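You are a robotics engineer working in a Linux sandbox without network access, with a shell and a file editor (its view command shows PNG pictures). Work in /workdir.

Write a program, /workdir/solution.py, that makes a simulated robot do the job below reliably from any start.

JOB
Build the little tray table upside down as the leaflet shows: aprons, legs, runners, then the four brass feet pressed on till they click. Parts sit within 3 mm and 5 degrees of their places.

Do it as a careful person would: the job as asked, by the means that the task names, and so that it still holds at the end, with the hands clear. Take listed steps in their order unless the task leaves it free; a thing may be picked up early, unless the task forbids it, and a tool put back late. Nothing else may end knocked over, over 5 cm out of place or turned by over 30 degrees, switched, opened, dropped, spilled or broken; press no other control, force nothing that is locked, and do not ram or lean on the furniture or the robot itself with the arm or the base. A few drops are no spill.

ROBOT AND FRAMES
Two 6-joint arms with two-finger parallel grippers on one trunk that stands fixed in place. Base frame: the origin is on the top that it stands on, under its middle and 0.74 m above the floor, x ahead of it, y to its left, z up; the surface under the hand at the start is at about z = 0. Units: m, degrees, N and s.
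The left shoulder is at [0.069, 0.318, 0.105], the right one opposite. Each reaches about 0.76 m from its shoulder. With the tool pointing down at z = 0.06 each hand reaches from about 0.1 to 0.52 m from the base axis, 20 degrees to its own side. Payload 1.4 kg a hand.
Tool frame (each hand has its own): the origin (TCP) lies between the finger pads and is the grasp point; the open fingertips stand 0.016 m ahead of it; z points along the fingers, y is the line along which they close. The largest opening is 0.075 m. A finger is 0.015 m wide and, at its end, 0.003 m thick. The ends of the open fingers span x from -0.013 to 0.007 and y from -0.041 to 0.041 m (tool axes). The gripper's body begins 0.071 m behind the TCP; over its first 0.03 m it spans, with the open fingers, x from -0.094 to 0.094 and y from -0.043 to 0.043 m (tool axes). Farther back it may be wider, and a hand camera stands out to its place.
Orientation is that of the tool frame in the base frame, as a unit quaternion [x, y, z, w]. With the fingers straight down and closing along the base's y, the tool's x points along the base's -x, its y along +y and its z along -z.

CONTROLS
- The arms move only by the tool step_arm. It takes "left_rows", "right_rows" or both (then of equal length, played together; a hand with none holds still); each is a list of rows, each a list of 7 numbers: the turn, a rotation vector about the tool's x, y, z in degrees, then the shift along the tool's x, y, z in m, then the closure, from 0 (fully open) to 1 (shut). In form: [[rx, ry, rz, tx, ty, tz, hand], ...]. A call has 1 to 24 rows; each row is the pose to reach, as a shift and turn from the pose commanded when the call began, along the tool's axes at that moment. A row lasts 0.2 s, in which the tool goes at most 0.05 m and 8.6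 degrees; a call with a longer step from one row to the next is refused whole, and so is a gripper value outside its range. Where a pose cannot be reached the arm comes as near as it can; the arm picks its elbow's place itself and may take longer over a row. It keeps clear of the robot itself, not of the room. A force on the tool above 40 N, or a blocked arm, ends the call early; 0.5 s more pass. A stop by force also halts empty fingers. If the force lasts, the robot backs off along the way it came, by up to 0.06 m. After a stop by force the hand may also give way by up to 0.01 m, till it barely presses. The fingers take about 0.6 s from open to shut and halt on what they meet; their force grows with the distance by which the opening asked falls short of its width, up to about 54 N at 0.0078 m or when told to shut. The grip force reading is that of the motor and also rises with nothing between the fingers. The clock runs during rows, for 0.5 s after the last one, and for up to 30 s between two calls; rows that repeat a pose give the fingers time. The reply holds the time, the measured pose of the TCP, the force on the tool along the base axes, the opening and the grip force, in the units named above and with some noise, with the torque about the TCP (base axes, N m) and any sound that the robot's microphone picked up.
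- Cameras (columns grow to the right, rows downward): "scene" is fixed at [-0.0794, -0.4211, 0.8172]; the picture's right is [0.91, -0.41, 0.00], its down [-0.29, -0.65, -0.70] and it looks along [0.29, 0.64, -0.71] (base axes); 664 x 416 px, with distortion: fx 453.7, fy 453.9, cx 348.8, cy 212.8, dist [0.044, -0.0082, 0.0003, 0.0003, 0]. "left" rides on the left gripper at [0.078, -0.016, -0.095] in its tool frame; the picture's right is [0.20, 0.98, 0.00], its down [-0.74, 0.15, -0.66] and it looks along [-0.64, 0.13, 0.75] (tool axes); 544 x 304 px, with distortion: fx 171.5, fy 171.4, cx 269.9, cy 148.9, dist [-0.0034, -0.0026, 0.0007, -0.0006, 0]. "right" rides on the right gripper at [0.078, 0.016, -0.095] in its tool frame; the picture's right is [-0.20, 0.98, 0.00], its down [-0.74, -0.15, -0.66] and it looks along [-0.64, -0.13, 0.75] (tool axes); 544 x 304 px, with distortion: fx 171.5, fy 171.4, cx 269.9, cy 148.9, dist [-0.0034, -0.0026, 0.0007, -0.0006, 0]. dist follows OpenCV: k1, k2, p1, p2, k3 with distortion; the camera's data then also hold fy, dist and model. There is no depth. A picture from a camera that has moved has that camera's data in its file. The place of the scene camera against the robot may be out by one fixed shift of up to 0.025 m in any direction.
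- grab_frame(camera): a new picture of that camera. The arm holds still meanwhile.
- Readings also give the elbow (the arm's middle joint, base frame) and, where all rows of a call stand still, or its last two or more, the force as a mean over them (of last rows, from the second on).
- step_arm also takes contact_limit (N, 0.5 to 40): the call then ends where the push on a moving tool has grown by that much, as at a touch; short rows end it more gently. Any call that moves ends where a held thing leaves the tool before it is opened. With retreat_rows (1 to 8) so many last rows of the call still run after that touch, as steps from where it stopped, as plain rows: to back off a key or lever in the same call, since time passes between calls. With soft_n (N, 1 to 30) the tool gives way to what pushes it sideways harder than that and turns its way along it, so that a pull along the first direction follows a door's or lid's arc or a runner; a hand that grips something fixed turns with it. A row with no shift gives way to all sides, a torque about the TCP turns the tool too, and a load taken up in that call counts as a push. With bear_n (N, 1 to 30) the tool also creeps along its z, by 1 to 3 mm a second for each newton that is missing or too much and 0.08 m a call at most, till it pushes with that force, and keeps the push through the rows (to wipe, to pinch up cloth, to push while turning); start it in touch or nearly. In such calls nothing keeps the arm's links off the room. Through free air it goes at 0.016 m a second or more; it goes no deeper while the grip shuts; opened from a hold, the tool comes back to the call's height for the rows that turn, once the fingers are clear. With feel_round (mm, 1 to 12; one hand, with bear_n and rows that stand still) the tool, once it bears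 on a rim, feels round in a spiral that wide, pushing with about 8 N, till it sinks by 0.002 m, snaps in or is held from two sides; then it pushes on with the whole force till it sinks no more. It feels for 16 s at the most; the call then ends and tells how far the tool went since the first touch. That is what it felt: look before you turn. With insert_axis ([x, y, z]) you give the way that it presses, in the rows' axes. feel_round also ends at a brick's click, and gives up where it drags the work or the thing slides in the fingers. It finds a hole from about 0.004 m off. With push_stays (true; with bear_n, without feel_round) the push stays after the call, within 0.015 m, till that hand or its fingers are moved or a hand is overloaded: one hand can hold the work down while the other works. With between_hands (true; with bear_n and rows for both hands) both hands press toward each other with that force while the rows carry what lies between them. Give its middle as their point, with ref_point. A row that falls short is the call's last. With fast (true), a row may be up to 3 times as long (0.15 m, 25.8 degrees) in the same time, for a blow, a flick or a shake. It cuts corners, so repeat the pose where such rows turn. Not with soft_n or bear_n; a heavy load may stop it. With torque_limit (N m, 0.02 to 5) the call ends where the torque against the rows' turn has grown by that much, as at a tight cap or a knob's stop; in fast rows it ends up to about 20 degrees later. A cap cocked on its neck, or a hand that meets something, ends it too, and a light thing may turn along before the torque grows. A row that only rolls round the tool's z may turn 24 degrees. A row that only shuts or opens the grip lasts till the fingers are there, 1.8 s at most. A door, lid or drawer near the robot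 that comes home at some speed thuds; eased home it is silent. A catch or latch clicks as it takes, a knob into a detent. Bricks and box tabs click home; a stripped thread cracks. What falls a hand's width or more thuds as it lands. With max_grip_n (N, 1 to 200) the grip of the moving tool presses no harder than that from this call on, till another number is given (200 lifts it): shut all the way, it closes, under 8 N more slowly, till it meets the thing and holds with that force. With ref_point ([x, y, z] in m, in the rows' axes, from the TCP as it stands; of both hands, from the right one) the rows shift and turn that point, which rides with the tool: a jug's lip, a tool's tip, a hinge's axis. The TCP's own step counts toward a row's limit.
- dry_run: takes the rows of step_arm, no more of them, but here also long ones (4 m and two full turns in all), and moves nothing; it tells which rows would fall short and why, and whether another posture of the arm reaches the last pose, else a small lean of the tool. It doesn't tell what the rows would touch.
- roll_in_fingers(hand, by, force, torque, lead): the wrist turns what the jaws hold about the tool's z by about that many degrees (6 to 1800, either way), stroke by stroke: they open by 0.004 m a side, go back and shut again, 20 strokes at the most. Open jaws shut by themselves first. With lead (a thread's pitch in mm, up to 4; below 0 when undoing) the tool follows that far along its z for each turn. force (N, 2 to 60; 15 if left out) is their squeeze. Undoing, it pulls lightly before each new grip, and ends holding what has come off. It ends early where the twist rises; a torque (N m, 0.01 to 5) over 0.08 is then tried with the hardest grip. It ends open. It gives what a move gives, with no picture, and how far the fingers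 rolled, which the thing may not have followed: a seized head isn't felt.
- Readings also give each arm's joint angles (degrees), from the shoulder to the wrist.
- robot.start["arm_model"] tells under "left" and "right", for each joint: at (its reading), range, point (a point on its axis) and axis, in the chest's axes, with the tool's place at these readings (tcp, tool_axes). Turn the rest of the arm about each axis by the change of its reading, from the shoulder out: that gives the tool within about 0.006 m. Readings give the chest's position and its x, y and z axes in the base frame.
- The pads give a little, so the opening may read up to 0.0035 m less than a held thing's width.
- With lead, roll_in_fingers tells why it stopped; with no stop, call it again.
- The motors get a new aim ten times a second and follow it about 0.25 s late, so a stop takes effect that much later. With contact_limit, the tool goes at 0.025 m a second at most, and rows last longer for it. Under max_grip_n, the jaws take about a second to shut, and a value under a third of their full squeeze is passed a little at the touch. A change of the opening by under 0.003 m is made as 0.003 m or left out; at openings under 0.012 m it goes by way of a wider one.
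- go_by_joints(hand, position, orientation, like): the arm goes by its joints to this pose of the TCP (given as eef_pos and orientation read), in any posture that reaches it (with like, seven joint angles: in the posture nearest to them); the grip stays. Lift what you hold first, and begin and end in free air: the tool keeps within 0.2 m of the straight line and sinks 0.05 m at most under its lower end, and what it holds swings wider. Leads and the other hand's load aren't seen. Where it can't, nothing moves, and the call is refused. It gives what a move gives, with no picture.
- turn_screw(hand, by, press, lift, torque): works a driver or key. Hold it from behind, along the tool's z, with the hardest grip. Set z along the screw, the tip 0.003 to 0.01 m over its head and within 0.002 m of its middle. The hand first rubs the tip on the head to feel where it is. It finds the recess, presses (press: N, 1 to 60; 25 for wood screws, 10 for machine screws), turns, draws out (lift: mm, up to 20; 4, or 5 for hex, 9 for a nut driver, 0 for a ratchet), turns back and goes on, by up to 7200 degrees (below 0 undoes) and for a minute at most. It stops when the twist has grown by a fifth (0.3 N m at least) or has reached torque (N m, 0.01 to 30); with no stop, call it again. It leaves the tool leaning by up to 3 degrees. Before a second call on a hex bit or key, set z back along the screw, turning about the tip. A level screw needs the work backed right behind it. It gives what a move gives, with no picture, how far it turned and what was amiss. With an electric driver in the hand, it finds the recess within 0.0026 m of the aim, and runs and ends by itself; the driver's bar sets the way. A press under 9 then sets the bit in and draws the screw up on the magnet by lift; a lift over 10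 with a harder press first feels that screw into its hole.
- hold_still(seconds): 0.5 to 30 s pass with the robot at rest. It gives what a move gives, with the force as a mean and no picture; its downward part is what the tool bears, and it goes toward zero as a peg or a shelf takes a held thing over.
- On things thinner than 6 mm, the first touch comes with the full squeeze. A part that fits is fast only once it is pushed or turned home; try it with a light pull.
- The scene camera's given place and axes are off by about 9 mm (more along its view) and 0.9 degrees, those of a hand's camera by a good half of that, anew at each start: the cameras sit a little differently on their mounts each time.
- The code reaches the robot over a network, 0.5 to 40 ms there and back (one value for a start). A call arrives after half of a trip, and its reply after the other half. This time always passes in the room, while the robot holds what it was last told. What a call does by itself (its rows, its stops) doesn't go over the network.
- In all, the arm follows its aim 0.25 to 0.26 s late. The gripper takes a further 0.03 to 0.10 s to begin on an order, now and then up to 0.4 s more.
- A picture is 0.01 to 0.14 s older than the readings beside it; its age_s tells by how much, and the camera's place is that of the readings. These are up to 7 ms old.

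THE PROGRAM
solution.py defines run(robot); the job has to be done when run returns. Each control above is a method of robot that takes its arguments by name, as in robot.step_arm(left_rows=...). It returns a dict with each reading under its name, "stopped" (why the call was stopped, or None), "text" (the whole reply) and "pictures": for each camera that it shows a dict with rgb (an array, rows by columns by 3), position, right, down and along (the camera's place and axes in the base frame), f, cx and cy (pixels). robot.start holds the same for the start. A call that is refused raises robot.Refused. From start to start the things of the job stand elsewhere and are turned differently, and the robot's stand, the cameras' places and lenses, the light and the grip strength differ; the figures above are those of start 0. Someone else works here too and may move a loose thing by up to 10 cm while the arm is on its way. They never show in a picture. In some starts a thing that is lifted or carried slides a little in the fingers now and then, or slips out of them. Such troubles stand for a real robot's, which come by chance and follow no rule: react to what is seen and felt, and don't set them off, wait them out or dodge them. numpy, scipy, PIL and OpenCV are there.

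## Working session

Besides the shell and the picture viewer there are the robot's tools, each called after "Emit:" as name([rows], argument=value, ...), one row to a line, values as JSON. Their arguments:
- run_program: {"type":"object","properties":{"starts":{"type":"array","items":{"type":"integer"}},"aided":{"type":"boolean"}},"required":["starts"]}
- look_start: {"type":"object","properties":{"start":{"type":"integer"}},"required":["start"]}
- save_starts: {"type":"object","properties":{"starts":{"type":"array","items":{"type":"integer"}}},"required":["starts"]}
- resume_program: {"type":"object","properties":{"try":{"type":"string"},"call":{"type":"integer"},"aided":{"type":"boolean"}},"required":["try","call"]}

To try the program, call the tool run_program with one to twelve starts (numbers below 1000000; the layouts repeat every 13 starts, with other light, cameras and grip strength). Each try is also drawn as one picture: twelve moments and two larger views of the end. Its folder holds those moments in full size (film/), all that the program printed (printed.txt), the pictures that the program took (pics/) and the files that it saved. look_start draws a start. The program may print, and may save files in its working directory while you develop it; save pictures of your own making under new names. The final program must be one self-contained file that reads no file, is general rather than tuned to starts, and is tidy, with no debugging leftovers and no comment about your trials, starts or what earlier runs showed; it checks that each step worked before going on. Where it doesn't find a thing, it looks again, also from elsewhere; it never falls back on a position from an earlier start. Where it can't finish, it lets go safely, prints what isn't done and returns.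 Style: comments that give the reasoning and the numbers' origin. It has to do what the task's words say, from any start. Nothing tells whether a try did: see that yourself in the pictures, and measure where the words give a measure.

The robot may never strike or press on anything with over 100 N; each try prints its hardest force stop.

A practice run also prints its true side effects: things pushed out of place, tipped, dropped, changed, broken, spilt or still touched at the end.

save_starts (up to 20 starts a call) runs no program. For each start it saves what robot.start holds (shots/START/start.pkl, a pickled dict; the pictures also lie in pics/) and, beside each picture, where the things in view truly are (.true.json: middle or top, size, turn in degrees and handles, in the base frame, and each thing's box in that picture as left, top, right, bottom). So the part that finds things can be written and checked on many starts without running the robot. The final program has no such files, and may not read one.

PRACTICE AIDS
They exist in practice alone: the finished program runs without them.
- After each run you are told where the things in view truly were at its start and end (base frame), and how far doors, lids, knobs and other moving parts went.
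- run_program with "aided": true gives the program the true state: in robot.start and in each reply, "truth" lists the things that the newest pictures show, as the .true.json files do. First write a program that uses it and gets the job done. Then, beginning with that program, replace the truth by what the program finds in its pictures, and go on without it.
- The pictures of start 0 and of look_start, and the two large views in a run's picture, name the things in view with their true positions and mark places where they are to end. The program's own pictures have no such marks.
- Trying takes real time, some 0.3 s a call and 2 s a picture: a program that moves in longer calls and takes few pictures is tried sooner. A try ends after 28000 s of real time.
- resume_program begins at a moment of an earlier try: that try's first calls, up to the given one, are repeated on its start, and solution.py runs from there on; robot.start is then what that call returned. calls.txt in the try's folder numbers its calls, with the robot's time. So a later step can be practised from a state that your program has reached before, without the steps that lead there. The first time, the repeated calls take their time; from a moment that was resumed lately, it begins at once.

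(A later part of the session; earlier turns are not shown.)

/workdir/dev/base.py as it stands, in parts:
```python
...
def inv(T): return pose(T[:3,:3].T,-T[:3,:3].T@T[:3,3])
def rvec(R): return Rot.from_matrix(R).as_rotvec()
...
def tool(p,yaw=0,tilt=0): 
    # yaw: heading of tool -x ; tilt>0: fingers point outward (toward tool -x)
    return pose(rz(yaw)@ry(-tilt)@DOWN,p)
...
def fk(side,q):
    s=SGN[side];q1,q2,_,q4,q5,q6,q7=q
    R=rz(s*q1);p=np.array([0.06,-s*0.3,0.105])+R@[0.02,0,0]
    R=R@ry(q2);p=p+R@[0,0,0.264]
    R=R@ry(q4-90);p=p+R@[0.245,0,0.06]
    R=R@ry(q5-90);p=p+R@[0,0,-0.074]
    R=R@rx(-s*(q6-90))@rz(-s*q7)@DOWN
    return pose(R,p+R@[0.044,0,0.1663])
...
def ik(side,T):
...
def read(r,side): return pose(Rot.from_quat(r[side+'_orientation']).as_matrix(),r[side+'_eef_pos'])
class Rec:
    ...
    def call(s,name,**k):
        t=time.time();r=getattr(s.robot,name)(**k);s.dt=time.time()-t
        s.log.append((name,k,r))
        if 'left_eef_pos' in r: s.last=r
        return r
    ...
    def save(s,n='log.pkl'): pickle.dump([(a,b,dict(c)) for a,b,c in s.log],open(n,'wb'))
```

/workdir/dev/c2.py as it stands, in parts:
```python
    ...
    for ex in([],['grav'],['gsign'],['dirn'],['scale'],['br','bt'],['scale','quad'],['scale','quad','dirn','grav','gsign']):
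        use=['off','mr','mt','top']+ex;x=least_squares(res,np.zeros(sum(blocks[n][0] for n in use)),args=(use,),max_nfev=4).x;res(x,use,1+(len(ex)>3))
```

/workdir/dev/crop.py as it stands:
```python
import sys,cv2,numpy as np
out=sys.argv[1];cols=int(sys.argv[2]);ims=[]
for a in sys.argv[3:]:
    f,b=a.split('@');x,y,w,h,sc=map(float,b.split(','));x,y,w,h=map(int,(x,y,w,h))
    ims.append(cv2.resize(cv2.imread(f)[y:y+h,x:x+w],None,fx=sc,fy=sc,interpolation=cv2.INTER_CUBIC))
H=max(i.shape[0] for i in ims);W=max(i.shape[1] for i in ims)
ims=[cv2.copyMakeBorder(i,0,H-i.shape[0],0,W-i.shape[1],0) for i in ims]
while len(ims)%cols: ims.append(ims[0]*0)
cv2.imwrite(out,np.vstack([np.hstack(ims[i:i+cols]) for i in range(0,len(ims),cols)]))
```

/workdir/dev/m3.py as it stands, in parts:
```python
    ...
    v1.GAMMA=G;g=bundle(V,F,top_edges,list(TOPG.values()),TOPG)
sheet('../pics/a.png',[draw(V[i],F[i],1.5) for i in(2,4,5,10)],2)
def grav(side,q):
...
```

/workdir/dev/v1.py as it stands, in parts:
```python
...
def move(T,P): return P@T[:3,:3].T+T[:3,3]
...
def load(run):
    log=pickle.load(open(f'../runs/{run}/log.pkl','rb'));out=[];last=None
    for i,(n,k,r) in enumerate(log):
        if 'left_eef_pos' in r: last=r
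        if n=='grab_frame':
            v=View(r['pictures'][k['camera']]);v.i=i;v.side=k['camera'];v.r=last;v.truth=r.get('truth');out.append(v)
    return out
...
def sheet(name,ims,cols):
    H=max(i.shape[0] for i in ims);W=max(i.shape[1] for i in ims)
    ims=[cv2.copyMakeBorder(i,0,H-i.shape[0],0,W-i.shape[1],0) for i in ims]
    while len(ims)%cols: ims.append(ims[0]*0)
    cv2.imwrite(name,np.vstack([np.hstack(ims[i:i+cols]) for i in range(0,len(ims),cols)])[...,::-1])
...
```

```bash
cd /workdir/dev && export OMP_NUM_THREADS=1 && sed -i "s/for ex in(\[\],.*/for ex in(['br'],['bt'],['br','bt','grav'],['br','bt','dirn'],['br','bt','dirn','grav'],['br','bt','dirn','grav','gsign']):/; s/len(ex)>3/len(ex)>4/" c2.py && python3 c2.py; cat > c3.py <<'E'
from v1 import *
D=pickle.load(open('cal.pkl','rb'))
for s in (1,4,10):
    O,rows=D[s];side=rows[0]['side'];log=pickle.load(open(f'../runs/005_start{s}/log.pkl','rb'))
    L=[(k['cmd'],r) for n,k,r in log if 'cmd' in k];E=[];P=[]
    for (c0,r0),(c,r) in zip(L[1:38],L[2:39]):
        qc=ik(side,c);q=ik(side,read(r,side));E.append((qc-q)*np.sign(qc-ik(side,c0)));P.append(qc-q)
    print(s,'lag along dir mean',np.mean(E,0).round(2),'sd',np.std(E,0).round(2),'bias',np.mean(P,0).round(2))
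    if s==4:
        cams={r['i']-1:r for r in rows};ref=None
        for i,(n,k,r) in enumerate(log):
            if 'cmd' in k and 77<i<153:
                c=k['cmd'];T=read(r,side);q=np.array(r[side+'_joint angles']);qc=ik(side,c)
                if ref is None: ref=c
                txt=''
                if i in cams:
                    w=cams[i];Ee=O@inv(w['T'])@inv(w['C']);txt=str(((Ee@T-T)[:3,3]*1000).round(1))+str(np.degrees(rvec(Ee[:3,:3])).round(2))
                print(i,((c-ref)[:3,3]*1000).round(1),((T-ref)[:3,3]*1000).round(1),np.delete(qc-q,2).round(2),txt)
E
python3 c3.py
```

```text
1 left 36
   ['br'] rms [0.18 0.21 0.21 0.71 1.   0.39]
   ['bt'] rms [0.25 0.2  0.26 0.58 1.03 1.05]
   ['br', 'bt', 'grav'] rms [0.17 0.15 0.22 0.51 0.77 0.43]
   ['br', 'bt', 'dirn'] rms [0.17 0.19 0.13 0.44 0.57 0.4 ]
   ['br', 'bt', 'dirn', 'grav'] rms [0.16 0.15 0.13 0.43 0.54 0.38]
   ['br', 'bt', 'dirn', 'grav', 'gsign'] rms [0.15 0.15 0.14 0.45 0.52 0.37]
       off [ 0.11  0.78  0.    0.26  0.11 -0.57 -2.01]
       mr [-0.04 -0.83 -0.48]
       mt [-2.08  0.97 -4.18]
       top [-0. -0. -0.]
       br [ 0.16 -1.33 -0.03]
       bt [ 4.04  0.59 -1.87]
       dirn [-0.14 -0.01  0.   -0.02 -0.04 -0.05 -0.12]
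       grav [ 0.   -0.03  0.    0.05 -0.56 -0.41  0.  ]
       gsign [ 0.   -0.05  0.   -0.02 -0.09 -0.07 -0.  ]
4 right 36
   ['br'] rms [0.14 0.14 0.16 0.68 0.68 0.46]
   ['bt'] rms [0.22 0.15 0.17 0.39 0.53 0.58]
   ['br', 'bt', 'grav'] rms [0.09 0.11 0.16 0.36 0.44 0.3 ]
   ['br', 'bt', 'dirn'] rms [0.12 0.13 0.09 0.38 0.37 0.31]
   ['br', 'bt', 'dirn', 'grav'] rms [0.09 0.1  0.09 0.31 0.33 0.3 ]
   ['br', 'bt', 'dirn', 'grav', 'gsign'] rms [0.09 0.09 0.09 0.29 0.32 0.29]
       off [ 0.73  0.09  0.    0.59 -1.2   1.29  1.27]
       mr [-0.11  0.09  0.14]
       mt [-0.88 -1.11 -3.73]
       top [-0.01 -0.    0.  ]
       br [ 0.13 -0.84  0.18]
       bt [-1.45 -0.44 -2.73]
       dirn [-0.1  -0.03  0.   -0.01 -0.02 -0.05 -0.08]
       grav [-0.   -0.06  0.    0.1  -0.43 -0.42 -0.  ]
       gsign [-0.   -0.01 -0.   -0.04 -0.07 -0.06 -0.  ]
10 left 36
   ['br'] rms [0.13 0.16 0.15 0.48 0.57 0.53]
   ['bt'] rms [0.18 0.16 0.19 0.51 0.74 0.77]
   ['br', 'bt', 'grav'] rms [0.11 0.11 0.15 0.42 0.52 0.32]
   ['br', 'bt', 'dirn'] rms [0.11 0.16 0.1  0.41 0.35 0.32]
   ['br', 'bt', 'dirn', 'grav'] rms [0.1  0.1  0.11 0.36 0.33 0.33]
   ['br', 'bt', 'dirn', 'grav', 'gsign'] rms [0.1  0.1  0.11 0.35 0.33 0.32]
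       off [-0.58  0.12 -0.    0.49 -1.81 -1.8   1.09]
       mr [ 0.04 -0.07 -0.31]
       mt [3.34 2.35 3.25]
       top [-0.01  0.    0.  ]
       br [ 0.12 -1.07  0.14]
       bt [-2.18  1.54 -0.06]
       dirn [-0.1  -0.04 -0.   -0.01 -0.   -0.04 -0.05]
       grav [ 0.   -0.06 -0.   -0.09 -0.34 -0.64 -0.  ]
       gsign [-0.   -0.01  0.   -0.03 -0.07 -0.03 -0.  ]
1 lag along dir mean [0.11 0.26 0.   0.28 0.15 0.19 0.21] sd [0.21 0.21 0.   0.4  0.38 0.19 0.22] bias [-0.08  0.12  0.   -0.29  0.27 -0.09 -0.02]
4 lag along dir mean [0.17 0.16 0.   0.21 0.11 0.21 0.12] sd [0.22 0.32 0.   0.4  0.34 0.2  0.23] bias [ 0.02  0.01  0.    0.11 -0.09  0.06 -0.03]
78 [0. 0. 0.] [0.7 2.  1.9] [-0.09 -0.06  0.54 -0.28  0.34 -0.27] 
79 [1. 0. 0.] [1.  1.6 0.9] [-0.06 -0.07  0.31 -0.26  0.34 -0.34] [-3.2  2.9 -0.1][-0.57 -1.96 -0.45]
81 [2. 0. 0.] [1.  1.6 0.9] [-0.13  0.13  0.09 -0.23  0.33 -0.41] 
82 [3. 0. 0.] [0.9 1.5 0.4] [-0.21  0.13 -0.14 -0.2   0.33 -0.48] [-3.2  2.9 -0.3][-0.57 -1.94 -0.45]
84 [4. 0. 0.] [2.4 0.9 0.5] [-0.08  0.12 -0.07 -0.17  0.32 -0.35] 
85 [5. 0. 0.] [3.5 1.2 0.5] [-0.15  0.12  0.   -0.14  0.32 -0.32] [-3.3  2.9 -0.1][-0.6  -1.96 -0.44]
87 [4. 0. 0.] [3.8 1.  0.4] [ 0.02 -0.08  0.13 -0.17  0.32 -0.25] 
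88 [3. 0. 0.] [3.4 1.  0.5] [-0.01 -0.27  0.36 -0.2   0.33 -0.18] [-3.   2.5 -0.4][-0.61 -1.93 -0.5 ]
90 [2. 0. 0.] [3.7 0.6 0.4] [ 0.17 -0.47  0.59 -0.23  0.33 -0.01] 
91 [1. 0. 0.] [2.7 0.6 0.7] [ 0.24 -0.47  0.61 -0.26  0.34  0.06] [-3.3  2.7 -0.1][-0.61 -1.93 -0.47]
93 [0. 0. 0.] [1.9 0.6 1.3] [ 0.21 -0.36  0.74 -0.28  0.34  0.13] 
94 [-1.  0.  0.] [0.5 0.5 0.6] [ 0.18 -0.46  0.66 -0.31  0.35  0.1 ] [-2.6  1.7 -0.2][-0.57 -1.94 -0.6 ]
96 [-2.  0.  0.] [-0.3  0.5  0.1] [ 0.25 -0.65  0.69 -0.34  0.36  0.17] 
97 [-3.  0.  0.] [-2.   0.1 -0.1] [ 0.22 -0.45  0.51 -0.26  0.36  0.15] [-2.3  1.4  0.1][-0.57 -1.92 -0.69]
99 [-1.  1.  0.] [-2.2  0.6 -0.3] [ 0.15 -0.07 -0.03 -0.29  0.36  0.07] 
100 [-1.  2.  0.] [-2.1  1.4  0.2] [ 0.22  0.01 -0.03 -0.27  0.38  0.14] [-2.7  1.5  0. ][-0.55 -1.92 -0.68]
102 [-1.  3.  0.] [-2.6  2.7 -0.1] [ 0.19  0.1  -0.13 -0.25  0.39  0.11] 
103 [-1.  4.  0.] [-3.   3.8  0. ] [ 0.16  0.19 -0.23 -0.24  0.4  -0.02] [-2.7  1.6 -0.2][-0.58 -1.95 -0.68]
105 [-1.  5.  0.] [-2.6  4.7  0.1] [ 0.13  0.17 -0.23 -0.12  0.42 -0.06] 
106 [-1.  6.  0.] [-2.9  5.5  0. ] [ 0.19  0.26 -0.24 -0.2   0.43  0.01] [-2.8  1.5 -0.1][-0.54 -1.98 -0.68]
108 [-1.  5.  0.] [-2.7  5.   0. ] [ 0.13  0.17 -0.23 -0.12  0.42 -0.06] 
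109 [-1.  4.  0.] [-2.5  4.9  0.6] [-0.04  0.09 -0.03 -0.24  0.4  -0.22] [-3.   2.3 -0.2][-0.55 -1.95 -0.58]
111 [-1.  3.  0.] [-2.2  4.2  0.4] [-0.11  0.    0.07 -0.25  0.39 -0.29] 
112 [-1.  2.  0.] [-1.8  3.1  0.5] [-0.08 -0.09  0.17 -0.27  0.38 -0.26] [-3.3  3.   0. ][-0.53 -1.94 -0.41]
114 [-1.  1.  0.] [-1.   1.4  0.7] [ 0.15 -0.17  0.27 -0.29  0.36 -0.13] 
115 [-1.  0.  0.] [-0.5  0.5  0.5] [ 0.08 -0.26  0.36 -0.31  0.35 -0.1 ] [-3.1  3.  -0.1][-0.57 -1.93 -0.45]
117 [-1. -1.  0.] [-0.3  0.   0.5] [ 0.11 -0.34  0.46 -0.33  0.34 -0.17] 
118 [-1. -2.  0.] [-1.  -1.4  0. ] [ 0.14 -0.32  0.36 -0.25  0.32 -0.14] [-3.2  2.8 -0.1][-0.58 -1.96 -0.41]
120 [-1.  0.  1.] [-1.3 -1.   0. ] [ 0.28 -0.2  -0.02 -0.09  0.35  0.2 ] 
121 [-1.  0.  2.] [-1.3 -0.7  0.4] [ 0.28 -0.25 -0.1   0.04  0.35  0.2 ] [-2.7  2.2 -0.3][-0.56 -1.96 -0.57]
123 [-1.  0.  3.] [-0.8 -0.4  1.9] [ 0.28 -0.29  0.02  0.06  0.35  0.2 ] 
124 [-1.  0.  4.] [-0.3  0.1  3. ] [ 0.18 -0.33  0.14 -0.01  0.35  0.1 ] [-2.7  2.  -0.1][-0.58 -1.95 -0.61]
126 [-1.  0.  5.] [-0.5  0.1  3.1] [ 0.18 -0.37 -0.05  0.21  0.35  0.1 ] 
127 [-1.  0.  6.] [-1.2 -0.1  3.7] [ 0.18 -0.42 -0.13  0.14  0.35  0.1 ] [-2.6  2.  -0.2][-0.58 -1.95 -0.6 ]
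129 [-1.  0.  5.] [-1.2 -0.1  3.9] [ 0.18 -0.27  0.05  0.01  0.35  0.1 ] 
130 [-1.  0.  4.] [-1.2 -0.1  3.8] [ 0.18 -0.33  0.24 -0.21  0.35  0.1 ] [-2.6  2.  -0.2][-0.58 -1.95 -0.59]
132 [-1.  0.  3.] [-0.8  0.2  3.7] [ 0.18 -0.29  0.42 -0.34  0.35  0.1 ] 
133 [-1.  0.  2.] [-0.4  0.2  2.9] [ 0.18 -0.25  0.5  -0.36  0.35  0.1 ] [-2.6  1.7 -0. ][-0.6  -1.96 -0.61]
135 [-1.  0.  1.] [-0.1  0.4  2.8] [ 0.18 -0.2   0.68 -0.49  0.35  0.1 ] 
136 [-1.  0.  0.] [-0.1  0.4  2.8] [ 0.18 -0.16  0.76 -0.71  0.35  0.1 ] [-2.6  1.8  0. ][-0.6  -1.96 -0.61]
138 [-1.  0. -1.] [0.3 0.6 2.3] [ 0.18 -0.11  0.84 -0.64  0.35  0.1 ] 
139 [-1.  0. -2.] [-0.4  0.1  0.4] [ 0.18 -0.06  0.62 -0.56  0.35  0.1 ] [-2.8  1.9 -0. ][-0.56 -1.94 -0.59]
141 [-1.  0.  0.] [-0.7  0.6  0.5] [ 0.02 -0.14  0.24 -0.13  0.01 -0.25] [-2.7  1.7  0. ][-0.52 -1.96 -0.68]
143 [-1.  0.  0.] [-1.2  0.7  0.6] [-0.03 -0.02  0.23 -0.24  0.18 -0.31] [-2.3  1.3 -0.1][-0.64 -2.01 -0.8 ]
145 [-1.  0.  0.] [-0.7 -0.3  0.5] [ 0.11 -0.11  0.21 -0.25  0.04 -0.06] [-2.7  1.8  0.1][-0.58 -1.99 -0.67]
147 [-1.  0.  0.] [-0.4 -1.2  0.7] [ 0.26 -0.09  0.19 -0.26  0.   -0.32] [-3.1  2.4  0. ][-0.56 -1.99 -0.54]
149 [-1.  0.  0.] [-0.7 -0.2  0.6] [ 0.11 -0.11  0.21 -0.25  0.04  0.14] [-2.8  1.8 -0. ][-0.56 -1.97 -0.58]
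151 [-1.  0.  0.] [-0.7 -0.4  0.6] [ 0.17 -0.02  0.23 -0.14  0.08  0.29] [-2.9  2.2 -0.1][-0.54 -1.97 -0.49]
10 lag along dir mean [0.1  0.27 0.   0.22 0.13 0.19 0.28] sd [0.2  0.28 0.   0.39 0.31 0.22 0.23] bias [-0.01  0.04  0.    0.12 -0.06 -0.06 -0.02]
```

```bash
cd /workdir/dev && export OMP_NUM_THREADS=1 && cat >> base.py <<'E'
def jac(side,q):
    T=fk(side,q);J=np.zeros((6,7))
    for k in range(7):
        U=fk(side,q+np.eye(7)[k]*1e-3);J[:,k]=np.r_[rvec(U[:3,:3]@T[:3,:3].T),(U-T)[:3,3]]/np.radians(1e-3)
    return J
E
cat > c4.py <<'E'
from v1 import *
for s in (1,4,10):
    log=pickle.load(open(f'../runs/005_start{s}/log.pkl','rb'));side='right' if s==4 else 'left'
    L=[(k['cmd'],r) for i,(n,k,r) in enumerate(log) if 'cmd' in k and 77<i<153];A=[];B=[]
    for c,r in L:
        q=ik(side,read(r,side));A.append(np.radians(ik(side,c)-q));B.append(jac(side,q).T@np.r_[r[side+'_ft_torque'],r[side+'_ft_force']])
    A=np.array(A);B=np.array(B)
    for k in(0,1,3,4,5,6):
        p=np.polyfit(A[:,k],B[:,k],1);print(s,k+1,'kp',p[0].round(1),'zero at deg',np.degrees(-p[1]/p[0]).round(2),'res',np.std(B[:,k]-np.polyval(p,A[:,k])).round(3),'range',B[:,k].min().round(2),B[:,k].max().round(2))
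E
python3 c4.py
cat > e4.py <<'E'
def run(robot):
    R=Rec(robot);h='left';rs=np.random.RandomState(0)
    def show(tag,r,T):
        U=read(r,h);print(tag,((U-T)[:3,3]*1000).round(1),np.delete(ik(h,T)-ik(h,U),2).round(2),r[h+'_ft_force'],r[h+'_ft_torque'],r['stopped'],r['clock'])
    R.move(h,tool([0.19,0.6,0.18],30,20));R.move(h,tool([0.25,0.3,0.18],0,15))
    T=tool([0.33,0.13,0.1],0,0)
    r=R.call('go_by_joints',hand=h,position=T[:3,3].tolist(),orientation=Rot.from_matrix(T[:3,:3]).as_quat().tolist());R.cmd[h]=T;show('gbj',r,T)
    print(r['text'][-300:])
    def path(Ts,**k):
        rows=[[*map(float,np.degrees(rvec((inv(R.cmd[h])@U)[:3,:3]))),*map(float,(inv(R.cmd[h])@U)[:3,3]),R.grip[h]] for U in Ts]
        r=R.call('step_arm',left_rows=rows,**k);R.cmd[h]=Ts[-1];return r
    dz=np.array([.2,.33,0,.5,.4,.35,.3]);q0=ik(h,T)
    for name,amp,n,rep in(('d8',2.5,8,1),('d12',3,12,1),('d16',2.,16,1),('d6x2',1.6,6,2),('d10x2',1.6,10,2)):
        for k in range(4):
            path([fk(h,q0+rs.randn(7)*1.0)]*2)
            r=path([fk(h,q0+dz*amp*(1-i/n)*(-1)**i) for i in range(n) for _ in range(rep)]+[T]);show(name,r,T)
    for sg in (1,-1):
      for k in range(4):
        path([fk(h,q0+rs.randn(7)*1.0)]*2)
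        r=path([fk(h,q0-sg*dz*4)]*2+[fk(h,q0-sg*dz*4*(1-i/4)) for i in range(1,5)]);show('ramp%d'%sg,r,T)
    # fingers at several openings over the bench
    R.move(h,tool([0.3,0.3,0.17],0,10));R.move(h,tool([0.2,0.3,0.14],0,0));
    R.move(h,tool([0.25,0.45,0.12],0,-10))
    for g in(0,.25,.5,.75,.87,1):
        r=R.move(h,R.cmd[h],g,hold=4);print(g,r['left_width'],r['left_finger_force']);R.call('grab_frame',camera=h)
    R.move(h,tool([0.25,0.3,0.14],0,0))
    T=tool([0.3,0.13,0.055],0,0);R.move(h,T)
    r=R.move(h,tool([0.3,0.13,0.02],0,0),step=0.003,contact_limit=4);show('touch',r,T);print(r['text'][:200],r['text'][-400:])
    R.cmd[h]=T=read(r,h)
    r=path([T,T,T]);show('still',r,T)
    for d in(1,2,4,6,8,10,13,16,10,5,0,-3,-6):
        U=T.copy();U[2,3]-=d*1e-3;r=path([U,U]);show('press%d'%d,r,T)
        if d in(1,16):R.call('grab_frame',camera=h)
    r=path([U]*8,bear_n=10);show('bear10',r,T);print(r['text'][-300:])
    r=path([U]*3);show('still',r,T)
    R.cmd[h]=read(r,h);R.move(h,tool([0.3,0.13,0.12],0,0),0)
    R.call('grab_frame',camera='scene')
    R.save()
E
cat base.py e4.py > ../solution.py
```

```text
1 1 kp -9.1 zero at deg -0.31 res 0.169 range -0.5 0.52
1 2 kp 9.7 zero at deg 0.09 res 0.214 range -0.55 0.42
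1 4 kp -57.1 zero at deg -0.38 res 0.371 range -1.38 1.07
1 5 kp 34.5 zero at deg 0.37 res 0.297 range -1.01 0.96
1 6 kp -3.0 zero at deg 0.15 res 0.091 range -0.24 0.27
1 7 kp -3.6 zero at deg 0.02 res 0.045 range -0.14 0.09
4 1 kp -13.3 zero at deg -0.04 res 0.162 range -0.38 0.44
4 2 kp 8.5 zero at deg -0.16 res 0.172 range -0.29 0.36
4 4 kp -33.6 zero at deg 0.22 res 0.364 range -0.82 0.91
4 5 kp 16.7 zero at deg -0.23 res 0.259 range -0.54 0.64
4 6 kp 1.3 zero at deg -0.41 res 0.095 range -0.24 0.25
4 7 kp -4.8 zero at deg -0.07 res 0.036 range -0.09 0.06
10 1 kp -0.9 zero at deg 2.01 res 0.194 range -0.37 0.41
10 2 kp 8.8 zero at deg -0.0 res 0.211 range -0.41 0.44
10 4 kp -46.2 zero at deg -0.13 res 0.325 range -0.73 0.69
10 5 kp 14.9 zero at deg 0.0 res 0.252 range -0.63 0.42
10 6 kp -9.6 zero at deg -0.25 res 0.099 range -0.22 0.22
10 7 kp -4.2 zero at deg -0.08 res 0.04 range -0.11 0.11
```

Emit:
run_program(starts=[1])

```text
start 1: the program crashed; ended at 94 s after 45 calls; force stops 0; side effects: none; picture: runs/006_start1/film.png
truly, at the start (base frame, m): tray table top middle [0.297, 0.127, 0.009], turned -95.0 degrees; long apron middle [0.367, -0.171, 0.021], turned -93.0 degrees; short apron middle [0.277, -0.166, 0.021], turned -93.0 degrees; foot runner middle [0.268, 0.491, 0.011], turned -89.0 degrees; long apron middle [0.412, -0.174, 0.021], turned -93.0 degrees; short apron middle [0.322, -0.168, 0.021], turned -93.0 degrees; foot runner middle [0.196, -0.12, 0.019], turned 81.0 degrees; forked leg middle [0.375, 0.55, 0.064], turned -90.0 degrees; forked leg middle [0.375, 0.48, 0.064], turned -90.0 degrees; forked leg middle [0.375, 0.41, 0.064], turned -90.0 degrees; forked leg middle [0.375, 0.34, 0.064], turned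 -90.0 degrees; brass foot middle [0.301, 0.608, 0.007], turned 86.0 degrees; brass foot middle [0.165, 0.39, 0.007], turned -131.0 degrees; brass foot middle [0.34, 0.448, 0.012], turned -93.0 degrees; brass foot middle [0.452, 0.425, 0.007], turned -15.0 degrees; patchwork cloth middle [0.329, -0.433, 0.024], its own corners [[0.332, -0.445, 0.006], [0.3, -0.549, 0.006], [0.359, -0.396, 0.031], [0.298, -0.38, 0.014]], 15% lying open
truly, at the end (base frame, m): tray table top middle [0.297, 0.127, 0.009], turned -95.0 degrees; long apron middle [0.367, -0.171, 0.021], turned -93.0 degrees; short apron middle [0.277, -0.166, 0.021], turned -93.0 degrees; foot runner middle [0.268, 0.491, 0.011], turned -89.0 degrees; long apron middle [0.412, -0.174, 0.021], turned -93.0 degrees; short apron middle [0.322, -0.168, 0.021], turned -93.0 degrees; foot runner middle [0.196, -0.12, 0.019], turned 81.0 degrees; forked leg middle [0.375, 0.55, 0.064], turned -90.0 degrees; forked leg middle [0.375, 0.48, 0.064], turned -90.0 degrees; forked leg middle [0.375, 0.41, 0.064], turned -90.0 degrees; forked leg middle [0.375, 0.34, 0.064], turned -90.0 degrees; brass foot middle [0.301, 0.608, 0.007], turned 86.0 degrees; brass foot middle [0.165, 0.39, 0.007], turned -131.0 degrees; brass foot middle [0.34, 0.448, 0.012], turned -93.0 degrees; brass foot middle [0.452, 0.425, 0.007], turned -15.0 degrees; patchwork cloth middle [0.329, -0.433, 0.024], its own corners [[0.332, -0.445, 0.006], [0.3, -0.549, 0.006], [0.359, -0.396, 0.031], [0.298, -0.38, 0.014]], 15% lying open
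2 [-0.2 -0.4  0.8] [-0.05  0.15 -0.    0.01  0.05 -0.05] [2.6, -1.8, 1.0] [0.01, 0.02, 0.0] None 26.8
d12 [ 0.1 -0.4  0.1] [-0.01 -0.02  0.05  0.03  0.1   0.1 ] [0.9, -0.8, 0.1] [-0.03, -0.02, -0.02] None 30.9
d12 [-0.4 -0.2 -0.3] [-0.02  0.1  -0.2   0.16  0.1   0.09] [0.5, -0.2, 0.2] [0.0, 0.02, -0.01] None 34.9
d16 [-0.3  0.   0.1] [-0.02 -0.18  0.23 -0.3   0.01 -0.02] [-0.5, -0.1, -1.1] [0.03, 0.03, 0.0] None 39.7
d16 [ 0.1  0.4 -0.8] [ 0.09 -0.08 -0.09  0.07  0.05  0.09] [-0.8, 0.6, -0.4] [-0.01, -0.06, 0.03] None 44.5
d16 [ 0.3 -0.4 -0.1] [ 0.05 -0.14  0.14 -0.05  0.16 -0.06] [1.2, 0.3, 0.4] [0.01, 0.02, -0.01] None 49.4
d16 [0.4 0.1 0. ] [ 0.08 -0.03  0.04  0.05  0.1   0.19] [-0.8, -0.1, -0.7] [0.01, -0.04, 0.02] None 54.2
d6x2 [-0.2  0.3 -2.2] [-0.02 -0.25 -0.2   0.14 -0.09 -0.02] [0.7, -0.6, -1.1] [0.03, 0.0, 0.02] None 58.2
d6x2 [-0.1  0.3 -1.3] [-0.01 -0.02 -0.27  0.24 -0.1  -0.01] [1.1, -1.0, -0.4] [-0.01, 0.0, 0.01] None 62.3
d6x2 [ 0.2  0.2 -0.2] [ 0.14 -0.16  0.13 -0.12  0.21  0.14] [1.4, -0.2, -1.0] [0.03, 0.03, -0.03] None 66.3
d6x2 [-0.8  0.3 -0.8] [-0.06 -0.12 -0.07 -0.13 -0.09 -0.06] [2.0, -0.9, 0.6] [0.01, -0.02, -0.06] None 70.3
d10x2 [ 1.1 -0.7  0.4] [0.03 0.01 0.12 0.18 0.09 0.03] [0.6, -0.3, 0.7] [-0.01, 0.0, -0.01] None 76.0
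d10x2 [ 0.8 -0.7 -0.2] [-0.02 -0.09  0.09  0.15  0.05 -0.02] [0.8, -0.7, -0.1] [0.02, 0.03, 0.01] None 81.6
d10x2 [-0.1  0.6  0.1] [ 0.11 -0.    0.   -0.1   0.05  0.  ] [-1.6, 0.7, -1.0] [-0.04, -0.02, 0.03] None 87.2
d10x2 [-0.5 -0.2 -1.1] [ 0.03  0.04 -0.32  0.24  0.16 -0.2 ] [0.9, -0.7, 0.9] [-0.01, 0.01, 0.02] None 92.8
Traceback (most recent call last):
  File "solution.py", line 84, in run
    r=path([fk(h,q0-sg*dz*4)]*2+[fk(h,q0-sg*dz*4*(1-i/4)) for i in range(1,5)]);show('ramp%d'%sg,r,T)
  File "solution.py", line 75, in path
    r=R.call('step_arm',left_rows=rows,**k);R.cmd[h]=Ts[-1];return r
  File "solution.py", line 47, in call
    t=time.time();r=getattr(s.robot,name)(**k);s.dt=time.time()-t
                    ~~~~~~~~~~~~~~~~~~~~~^^^^^
Refused: row 1 steps farther than a row can; nothing moved
```

```bash
cd /workdir; grep -v -E '^(right_|chest|left_(elbow|joint|width|finger|ori|eef|ft))' runs/006_start1/printed.txt | cut -c1-260
```

```text
gbj [-0.8  0.5 -2.2] [ 0.13  0.19 -0.77  0.59  0.26  0.13] [-2.0, 0.7, -1.6] [0.01, 0.01, -0.01] None 5.6
 0.3, 0.4]
d8 [-0.8 -0.5 -0.1] [-0.12 -0.   -0.04 -0.06  0.05 -0.  ] [1.1, -1.2, 0.5] [0.01, 0.0, -0.02] None 8.9
d8 [-0.3  0.  -0.3] [-0.11  0.09 -0.17  0.13 -0.16  0.01] [-0.9, 0.3, -0.5] [0.01, -0.03, 0.01] None 12.1
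d8 [-0.5  0.9  0.4] [ 0.09  0.2  -0.18 -0.02  0.    0.09] [2.3, -0.5, 0.5] [0.02, 0.0, -0.01] None 15.3
d8 [ 0.9  1.7 -1.8] [ 0.32 -0.14 -0.24  0.23 -0.05 -0.02] [-2.1, 0.8, -1.1] [0.01, -0.05, 0.0] None 18.6
d12 [-0.2  0.  -0.3] [-0.02 -0.1   0.05 -0.1  -0.05 -0.14] [-1.0, 0.8, -0.3] [-0.05, 0.04, 0.01] None 22.6
d12 [-0.2 -0.4  0.8] [-0.05  0.15 -0.    0.01  0.05 -0.05] [2.6, -1.8, 1.0] [0.01, 0.02, 0.0] None 26.8
d12 [ 0.1 -0.4  0.1] [-0.01 -0.02  0.05  0.03  0.1   0.1 ] [0.9, -0.8, 0.1] [-0.03, -0.02, -0.02] None 30.9
d12 [-0.4 -0.2 -0.3] [-0.02  0.1  -0.2   0.16  0.1   0.09] [0.5, -0.2, 0.2] [0.0, 0.02, -0.01] None 34.9
d16 [-0.3  0.   0.1] [-0.02 -0.18  0.23 -0.3   0.01 -0.02] [-0.5, -0.1, -1.1] [0.03, 0.03, 0.0] None 39.7
d16 [ 0.1  0.4 -0.8] [ 0.09 -0.08 -0.09  0.07  0.05  0.09] [-0.8, 0.6, -0.4] [-0.01, -0.06, 0.03] None 44.5
d16 [ 0.3 -0.4 -0.1] [ 0.05 -0.14  0.14 -0.05  0.16 -0.06] [1.2, 0.3, 0.4] [0.01, 0.02, -0.01] None 49.4
d16 [0.4 0.1 0. ] [ 0.08 -0.03  0.04  0.05  0.1   0.19] [-0.8, -0.1, -0.7] [0.01, -0.04, 0.02] None 54.2
d6x2 [-0.2  0.3 -2.2] [-0.02 -0.25 -0.2   0.14 -0.09 -0.02] [0.7, -0.6, -1.1] [0.03, 0.0, 0.02] None 58.2
d6x2 [-0.1  0.3 -1.3] [-0.01 -0.02 -0.27  0.24 -0.1  -0.01] [1.1, -1.0, -0.4] [-0.01, 0.0, 0.01] None 62.3
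d6x2 [ 0.2  0.2 -0.2] [ 0.14 -0.16  0.13 -0.12  0.21  0.14] [1.4, -0.2, -1.0] [0.03, 0.03, -0.03] None 66.3
d6x2 [-0.8  0.3 -0.8] [-0.06 -0.12 -0.07 -0.13 -0.09 -0.06] [2.0, -0.9, 0.6] [0.01, -0.02, -0.06] None 70.3
d10x2 [ 1.1 -0.7  0.4] [0.03 0.01 0.12 0.18 0.09 0.03] [0.6, -0.3, 0.7] [-0.01, 0.0, -0.01] None 76.0
d10x2 [ 0.8 -0.7 -0.2] [-0.02 -0.09  0.09  0.15  0.05 -0.02] [0.8, -0.7, -0.1] [0.02, 0.03, 0.01] None 81.6
d10x2 [-0.1  0.6  0.1] [ 0.11 -0.    0.   -0.1   0.05  0.  ] [-1.6, 0.7, -1.0] [-0.04, -0.02, 0.03] None 87.2
d10x2 [-0.5 -0.2 -1.1] [ 0.03  0.04 -0.32  0.24  0.16 -0.2 ] [0.9, -0.7, 0.9] [-0.01, 0.01, 0.02] None 92.8
Traceback (most recent call last):
  File "solution.py", line 84, in run
    r=path([fk(h,q0-sg*dz*4)]*2+[fk(h,q0-sg*dz*4*(1-i/4)) for i in range(1,5)]);show('ramp%d'%sg,r,T)
  File "solution.py", line 75, in path
    r=R.call('step_arm',left_rows=rows,**k);R.cmd[h]=Ts[-1];return r
  File "solution.py", line 47, in call
    t=time.time();r=getattr(s.robot,name)(**k);s.dt=time.time()-t
                    ~~~~~~~~~~~~~~~~~~~~~^^^^^
Refused: row 1 steps farther than a row can; nothing moved
```

```bash
cd /workdir/dev && python3 - <<'E'
s=open('e4.py').read()
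s=s.replace("(('d8',2.5,8,1),('d12',3,12,1),('d16',2.,16,1),('d6x2',1.6,6,2),('d10x2',1.6,10,2))","()")
s=s.replace("q0+rs.randn(7)*1.0","q0+rs.randn(7)*0.4").replace("dz*4","dz*3")
open('e4.py','w').write(s)
E
cat base.py e4.py > ../solution.py
```

```text
(no output)
```

Emit:
run_program(starts=[1], aided=true)

```text
start 1: the program ran to its end; ended at 65 s after 57 calls; force stops 0; side effects: none; picture: runs/007_start1/film.png
truly, at the start (base frame, m): tray table top middle [0.297, 0.127, 0.009], turned -95.0 degrees; long apron middle [0.367, -0.171, 0.021], turned -93.0 degrees; short apron middle [0.277, -0.166, 0.021], turned -93.0 degrees; foot runner middle [0.268, 0.491, 0.011], turned -89.0 degrees; long apron middle [0.412, -0.174, 0.021], turned -93.0 degrees; short apron middle [0.322, -0.168, 0.021], turned -93.0 degrees; foot runner middle [0.196, -0.12, 0.019], turned 81.0 degrees; forked leg middle [0.375, 0.55, 0.064], turned -90.0 degrees; forked leg middle [0.375, 0.48, 0.064], turned -90.0 degrees; forked leg middle [0.375, 0.41, 0.064], turned -90.0 degrees; forked leg middle [0.375, 0.34, 0.064], turned -90.0 degrees; brass foot middle [0.301, 0.608, 0.007], turned 86.0 degrees; brass foot middle [0.165, 0.39, 0.007], turned -131.0 degrees; brass foot middle [0.34, 0.448, 0.012], turned -93.0 degrees; brass foot middle [0.452, 0.425, 0.007], turned -15.0 degrees; patchwork cloth middle [0.329, -0.433, 0.024], its own corners [[0.332, -0.445, 0.006], [0.3, -0.549, 0.006], [0.359, -0.396, 0.031], [0.298, -0.38, 0.014]], 15% lying open
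truly, at the end (base frame, m): tray table top middle [0.296, 0.128, 0.009], turned -95.0 degrees; long apron middle [0.367, -0.171, 0.021], turned -93.0 degrees; short apron middle [0.277, -0.166, 0.021], turned -93.0 degrees; foot runner middle [0.268, 0.491, 0.011], turned -89.0 degrees; long apron middle [0.412, -0.174, 0.021], turned -93.0 degrees; short apron middle [0.322, -0.168, 0.021], turned -93.0 degrees; foot runner middle [0.196, -0.12, 0.019], turned 81.0 degrees; forked leg middle [0.375, 0.55, 0.064], turned -90.0 degrees; forked leg middle [0.375, 0.48, 0.064], turned -90.0 degrees; forked leg middle [0.375, 0.41, 0.064], turned -90.0 degrees; forked leg middle [0.375, 0.34, 0.064], turned -90.0 degrees; brass foot middle [0.165, 0.39, 0.007], turned -131.0 degrees; brass foot middle [0.34, 0.448, 0.012], turned -93.0 degrees; brass foot middle [0.452, 0.425, 0.007], turned -15.0 degrees; patchwork cloth middle [0.329, -0.433, 0.024], its own corners [[0.332, -0.445, 0.006], [0.3, -0.549, 0.006], [0.359, -0.396, 0.031], [0.298, -0.38, 0.014]], 15% lying open; apron tray middle [0.317, -0.168, 0.008], turned -93.0 degrees
0.03, -0.01]
left_width: 0.0
left_finger_force:  6.6, 0.0, 73.9, 81.3, 89.8, 0.4]
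right_elbow: [0.1978, -0.2991, 0.3409]
left joints allow a turn about the tool's z of: [160.0, -90.0]
chest position: [-0.0001, -0.0, 0.1051]
chest axes: [[1.0, 0.0, 0.0], [0.0, 1.0, 0.0], [0.0, 0.0, 1.0]]
stopped in row 10 (left hand): the force on the tool changed by as much as was asked; the commanded pose now lies on the row's line, as far along as the tool got
still [-0.6  0.9 -0.1] [-0.06 -0.19  0.18 -0.42 -0.28 -0.06] [-0.6, 0.1, 0.0] [-0.01, -0.05, 0.02] None 49.1
press1 [-0.2  0.6 -0.2] [-0.17 -0.04  0.02 -0.12 -0.45 -0.05] [1.2, 0.6, 1.3] [-0.02, 0.03, -0.03] None 50.0
press2 [-0.2  0.5 -0.3] [-0.15 -0.14  0.12 -0.21 -0.39 -0.04] [0.6, -0.1, 1.8] [-0.03, 0.02, 0.04] None 50.9
press4 [-0.1  0.9 -0.4] [-0.1  -0.03 -0.04 -0.07 -0.45 -0.1 ] [-0.4, -0.2, 3.6] [-0.02, -0.05, 0.0] None 51.9
press6 [-0.1  0.7 -0.5] [-0.15 -0.06 -0.01 -0.06 -0.45 -0.03] [2.1, -0.9, 4.9] [-0.01, -0.02, -0.01] None 52.8
press8 [-0.1  0.7 -0.6] [-0.15 -0.07 -0.03 -0.04 -0.45 -0.03] [1.1, -0.8, 6.2] [0.06, -0.02, 0.03] None 53.7
press10 [-0.3  0.5 -0.6] [-0.19 -0.06 -0.05 -0.03 -0.45 -0.08] [1.7, -0.6, 7.9] [0.04, 0.0, 0.02] None 54.6
press13 [-0.2  0.6 -0.8] [-0.17 -0.08 -0.07  0.01 -0.45 -0.05] [1.4, -0.4, 10.2] [0.06, 0.02, 0.0] None 55.5
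press16 [-0.2  0.6 -0.9] [-0.17 -0.09 -0.08  0.03 -0.45 -0.05] [2.1, -1.5, 11.3] [0.08, 0.03, -0.01] None 56.4
press10 [-0.2  0.7 -0.6] [-0.1  -0.   -0.12  0.04 -0.35  0.01] [3.2, 0.1, 8.7] [0.07, -0.01, 0.01] None 57.3
press5 [-0.3  0.5 -0.4] [-0.14  0.01 -0.08 -0.   -0.35 -0.03] [2.0, -0.8, 4.9] [0.03, 0.04, -0.01] None 58.2
press0 [-0.3  0.7 -0.2] [-0.16 -0.01 -0.01 -0.11 -0.45 -0.05] [0.4, -0.3, 0.7] [0.0, 0.01, -0.05] None 59.2
press-3 [-1.1  1.2  0.3] [-0.12 -0.1   0.17 -0.55 -0.38 -0.  ] [-0.1, 0.2, -0.1] [-0.02, -0.04, 0.0] None 60.1
press-6 [-1.5  0.8  1.9] [-0.24 -0.1   0.53 -1.07 -0.41 -0.12] [-0.2, 0.8, -0.8] [-0.05, 0.05, 0.01] None 61.0
bear10 [ 0.8 -0.1 -0.8] [-0.19 -0.1  -0.    0.22 -0.47 -0.08] [2.1, -0.2, 9.6] [0.05, 0.06, 0.02] None 63.1
075
right_finger_force: 0.1
right_joint angles: [0.4, 26.6, 0.0, 73.9, 81.3, 89.8, 0.4]
right_elbow: [0.1978, -0.2991, 0.3409]
left joints allow a turn about the tool's z of: [160.0, -90.0]
chest position: [-0.0001, -0.0, 0.1051]
chest axes: [[1.0, 0.0, 0.0001], [0.0, 1.0, 0.0], [-0.0001, 0.0, 1.0]]
still [ 0.8 -0.1 -0.8] [-0.19 -0.1  -0.    0.22 -0.47 -0.08] [2.9, -1.3, 9.5] [0.06, 0.08, -0.01] None 64.2
```

```bash
cd /workdir; grep -v -E '^(right_|chest|left_(elbow|joint|width|finger|ori|eef|ft))' runs/007_start1/printed.txt | cut -c1-260 | head -40
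```

```text
gbj [-0.4  0.6 -2.1] [ 0.1  -0.08 -0.41  0.29  0.11  0.11] [-0.2, -0.2, -1.0] [0.01, 0.0, -0.01] None 5.6
 0.3, 0.4]
ramp1 [ 0.9 -1.2  2.1] [-0.03  0.3   0.15  0.17  0.19  0.09] [0.3, -0.5, 0.5] [-0.01, -0.01, -0.03] None 8.2
ramp1 [ 0.2 -1.   1.3] [ 0.03  0.42 -0.2   0.36  0.34  0.03] [1.4, -0.8, 0.8] [0.0, 0.0, 0.01] None 10.9
ramp1 [0.6 0.  2.7] [ 0.15  0.4   0.14 -0.02  0.24  0.26] [1.2, 0.3, 0.4] [-0.01, -0.02, -0.02] None 13.5
ramp1 [ 1.8 -0.9  1.7] [0.16 0.1  0.3  0.17 0.34 0.27] [0.3, -0.2, 0.4] [0.02, -0.04, -0.01] None 16.1
ramp-1 [ 0.5  0.5 -1.3] [ 0.02 -0.29  0.08 -0.05 -0.25 -0.21] [3.3, -1.9, 1.0] [-0.03, 0.09, 0.03] None 18.9
ramp-1 [-2.2  0.6 -2.1] [-0.34 -0.18 -0.3  -0.21 -0.54 -0.34] [2.9, -1.1, -0.2] [0.01, -0.04, -0.02] None 21.6
ramp-1 [-0.2  1.2 -1.9] [ 0.04 -0.11 -0.31  0.15 -0.25  0.04] [0.7, -1.2, 0.8] [0.04, -0.01, 0.02] None 24.2
ramp-1 [-1.6  1.1 -3.3] [-0.19 -0.36 -0.36 -0.07 -0.48 -0.2 ] [-3.1, 0.7, -1.7] [0.01, -0.01, 0.0] None 26.8
0 0.075 0.0
0.25 0.0559 0.0
0.5 0.0381 0.0
0.75 0.019 0.0
0.87 0.01 0.1
1 0.0 42.0
touch [ -0.3  -0.7 -19.9] [ 0.27 -1.01 -3.45  4.78  0.75  0.04] [1.2, 0.7, 1.0] [0.0, 0.03, -0.01] stopped in row 10 (left hand): the force on the tool changed by as much as was asked; the commanded pose now lies on the row's line, as far along as the tool got
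clock: 48.0
left joints allow a turn about the tool's z of: [160.0, -90.0]
stopped in row 10 (left hand): the force on the tool changed by as much as was asked; the commanded pose now lies on the row's line, as far along as the tool got
still [-0.6  0.9 -0.1] [-0.06 -0.19  0.18 -0.42 -0.28 -0.06] [-0.6, 0.1, 0.0] [-0.01, -0.05, 0.02] None 49.1
press1 [-0.2  0.6 -0.2] [-0.17 -0.04  0.02 -0.12 -0.45 -0.05] [1.2, 0.6, 1.3] [-0.02, 0.03, -0.03] None 50.0
press2 [-0.2  0.5 -0.3] [-0.15 -0.14  0.12 -0.21 -0.39 -0.04] [0.6, -0.1, 1.8] [-0.03, 0.02, 0.04] None 50.9
press4 [-0.1  0.9 -0.4] [-0.1  -0.03 -0.04 -0.07 -0.45 -0.1 ] [-0.4, -0.2, 3.6] [-0.02, -0.05, 0.0] None 51.9
press6 [-0.1  0.7 -0.5] [-0.15 -0.06 -0.01 -0.06 -0.45 -0.03] [2.1, -0.9, 4.9] [-0.01, -0.02, -0.01] None 52.8
press8 [-0.1  0.7 -0.6] [-0.15 -0.07 -0.03 -0.04 -0.45 -0.03] [1.1, -0.8, 6.2] [0.06, -0.02, 0.03] None 53.7
press10 [-0.3  0.5 -0.6] [-0.19 -0.06 -0.05 -0.03 -0.45 -0.08] [1.7, -0.6, 7.9] [0.04, 0.0, 0.02] None 54.6
press13 [-0.2  0.6 -0.8] [-0.17 -0.08 -0.07  0.01 -0.45 -0.05] [1.4, -0.4, 10.2] [0.06, 0.02, 0.0] None 55.5
press16 [-0.2  0.6 -0.9] [-0.17 -0.09 -0.08  0.03 -0.45 -0.05] [2.1, -1.5, 11.3] [0.08, 0.03, -0.01] None 56.4
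press10 [-0.2  0.7 -0.6] [-0.1  -0.   -0.12  0.04 -0.35  0.01] [3.2, 0.1, 8.7] [0.07, -0.01, 0.01] None 57.3
press5 [-0.3  0.5 -0.4] [-0.14  0.01 -0.08 -0.   -0.35 -0.03] [2.0, -0.8, 4.9] [0.03, 0.04, -0.01] None 58.2
press0 [-0.3  0.7 -0.2] [-0.16 -0.01 -0.01 -0.11 -0.45 -0.05] [0.4, -0.3, 0.7] [0.0, 0.01, -0.05] None 59.2
press-3 [-1.1  1.2  0.3] [-0.12 -0.1   0.17 -0.55 -0.38 -0.  ] [-0.1, 0.2, -0.1] [-0.02, -0.04, 0.0] None 60.1
press-6 [-1.5  0.8  1.9] [-0.24 -0.1   0.53 -1.07 -0.41 -0.12] [-0.2, 0.8, -0.8] [-0.05, 0.05, 0.01] None 61.0
bear10 [ 0.8 -0.1 -0.8] [-0.19 -0.1  -0.    0.22 -0.47 -0.08] [2.1, -0.2, 9.6] [0.05, 0.06, 0.02] None 63.1
075
left joints allow a turn about the tool's z of: [160.0, -90.0]
still [ 0.8 -0.1 -0.8] [-0.19 -0.1  -0.    0.22 -0.47 -0.08] [2.9, -1.3, 9.5] [0.06, 0.08, -0.01] None 64.2
```

```bash
cd /workdir/dev && export OMP_NUM_THREADS=1 && cat > f1.py <<'E'
from v1 import *
V=load('007_start1');ims=[]
for v in (V[0],V[2],V[5]):
    im=(255*(v.p['rgb'][100:,70:430]/255.)**0.6).astype(np.uint8);im=cv2.resize(im,None,fx=3.5,fy=3.5,interpolation=cv2.INTER_CUBIC)
    for x in range(80,430,20):cv2.line(im,(int((x-70+.5)*3.5),0),(int((x-70+.5)*3.5),12),(0,0,255));cv2.putText(im,str(x),(int((x-70)*3.5)-12,24),0,.4,(0,0,255))
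    for y in range(120,304,20):cv2.line(im,(0,int((y-100+.5)*3.5)),(12,int((y-100+.5)*3.5)),(0,0,255));cv2.putText(im,str(y),(14,int((y-100)*3.5)+4),0,.4,(0,0,255))
    ims.append(im)
sheet('../pics/a.png',[ims[0],ims[2]],1)
E
python3 f1.py; cd ..; python3 dev/crop.py pics/b.png 3 shots/6/pics/000_scene.png@50,110,130,180,4 shots/4/pics/000_scene.png@280,0,130,160,4 shots/9/pics/000_scene.png@165,30,130,180,4
```

```text
(no output)
```

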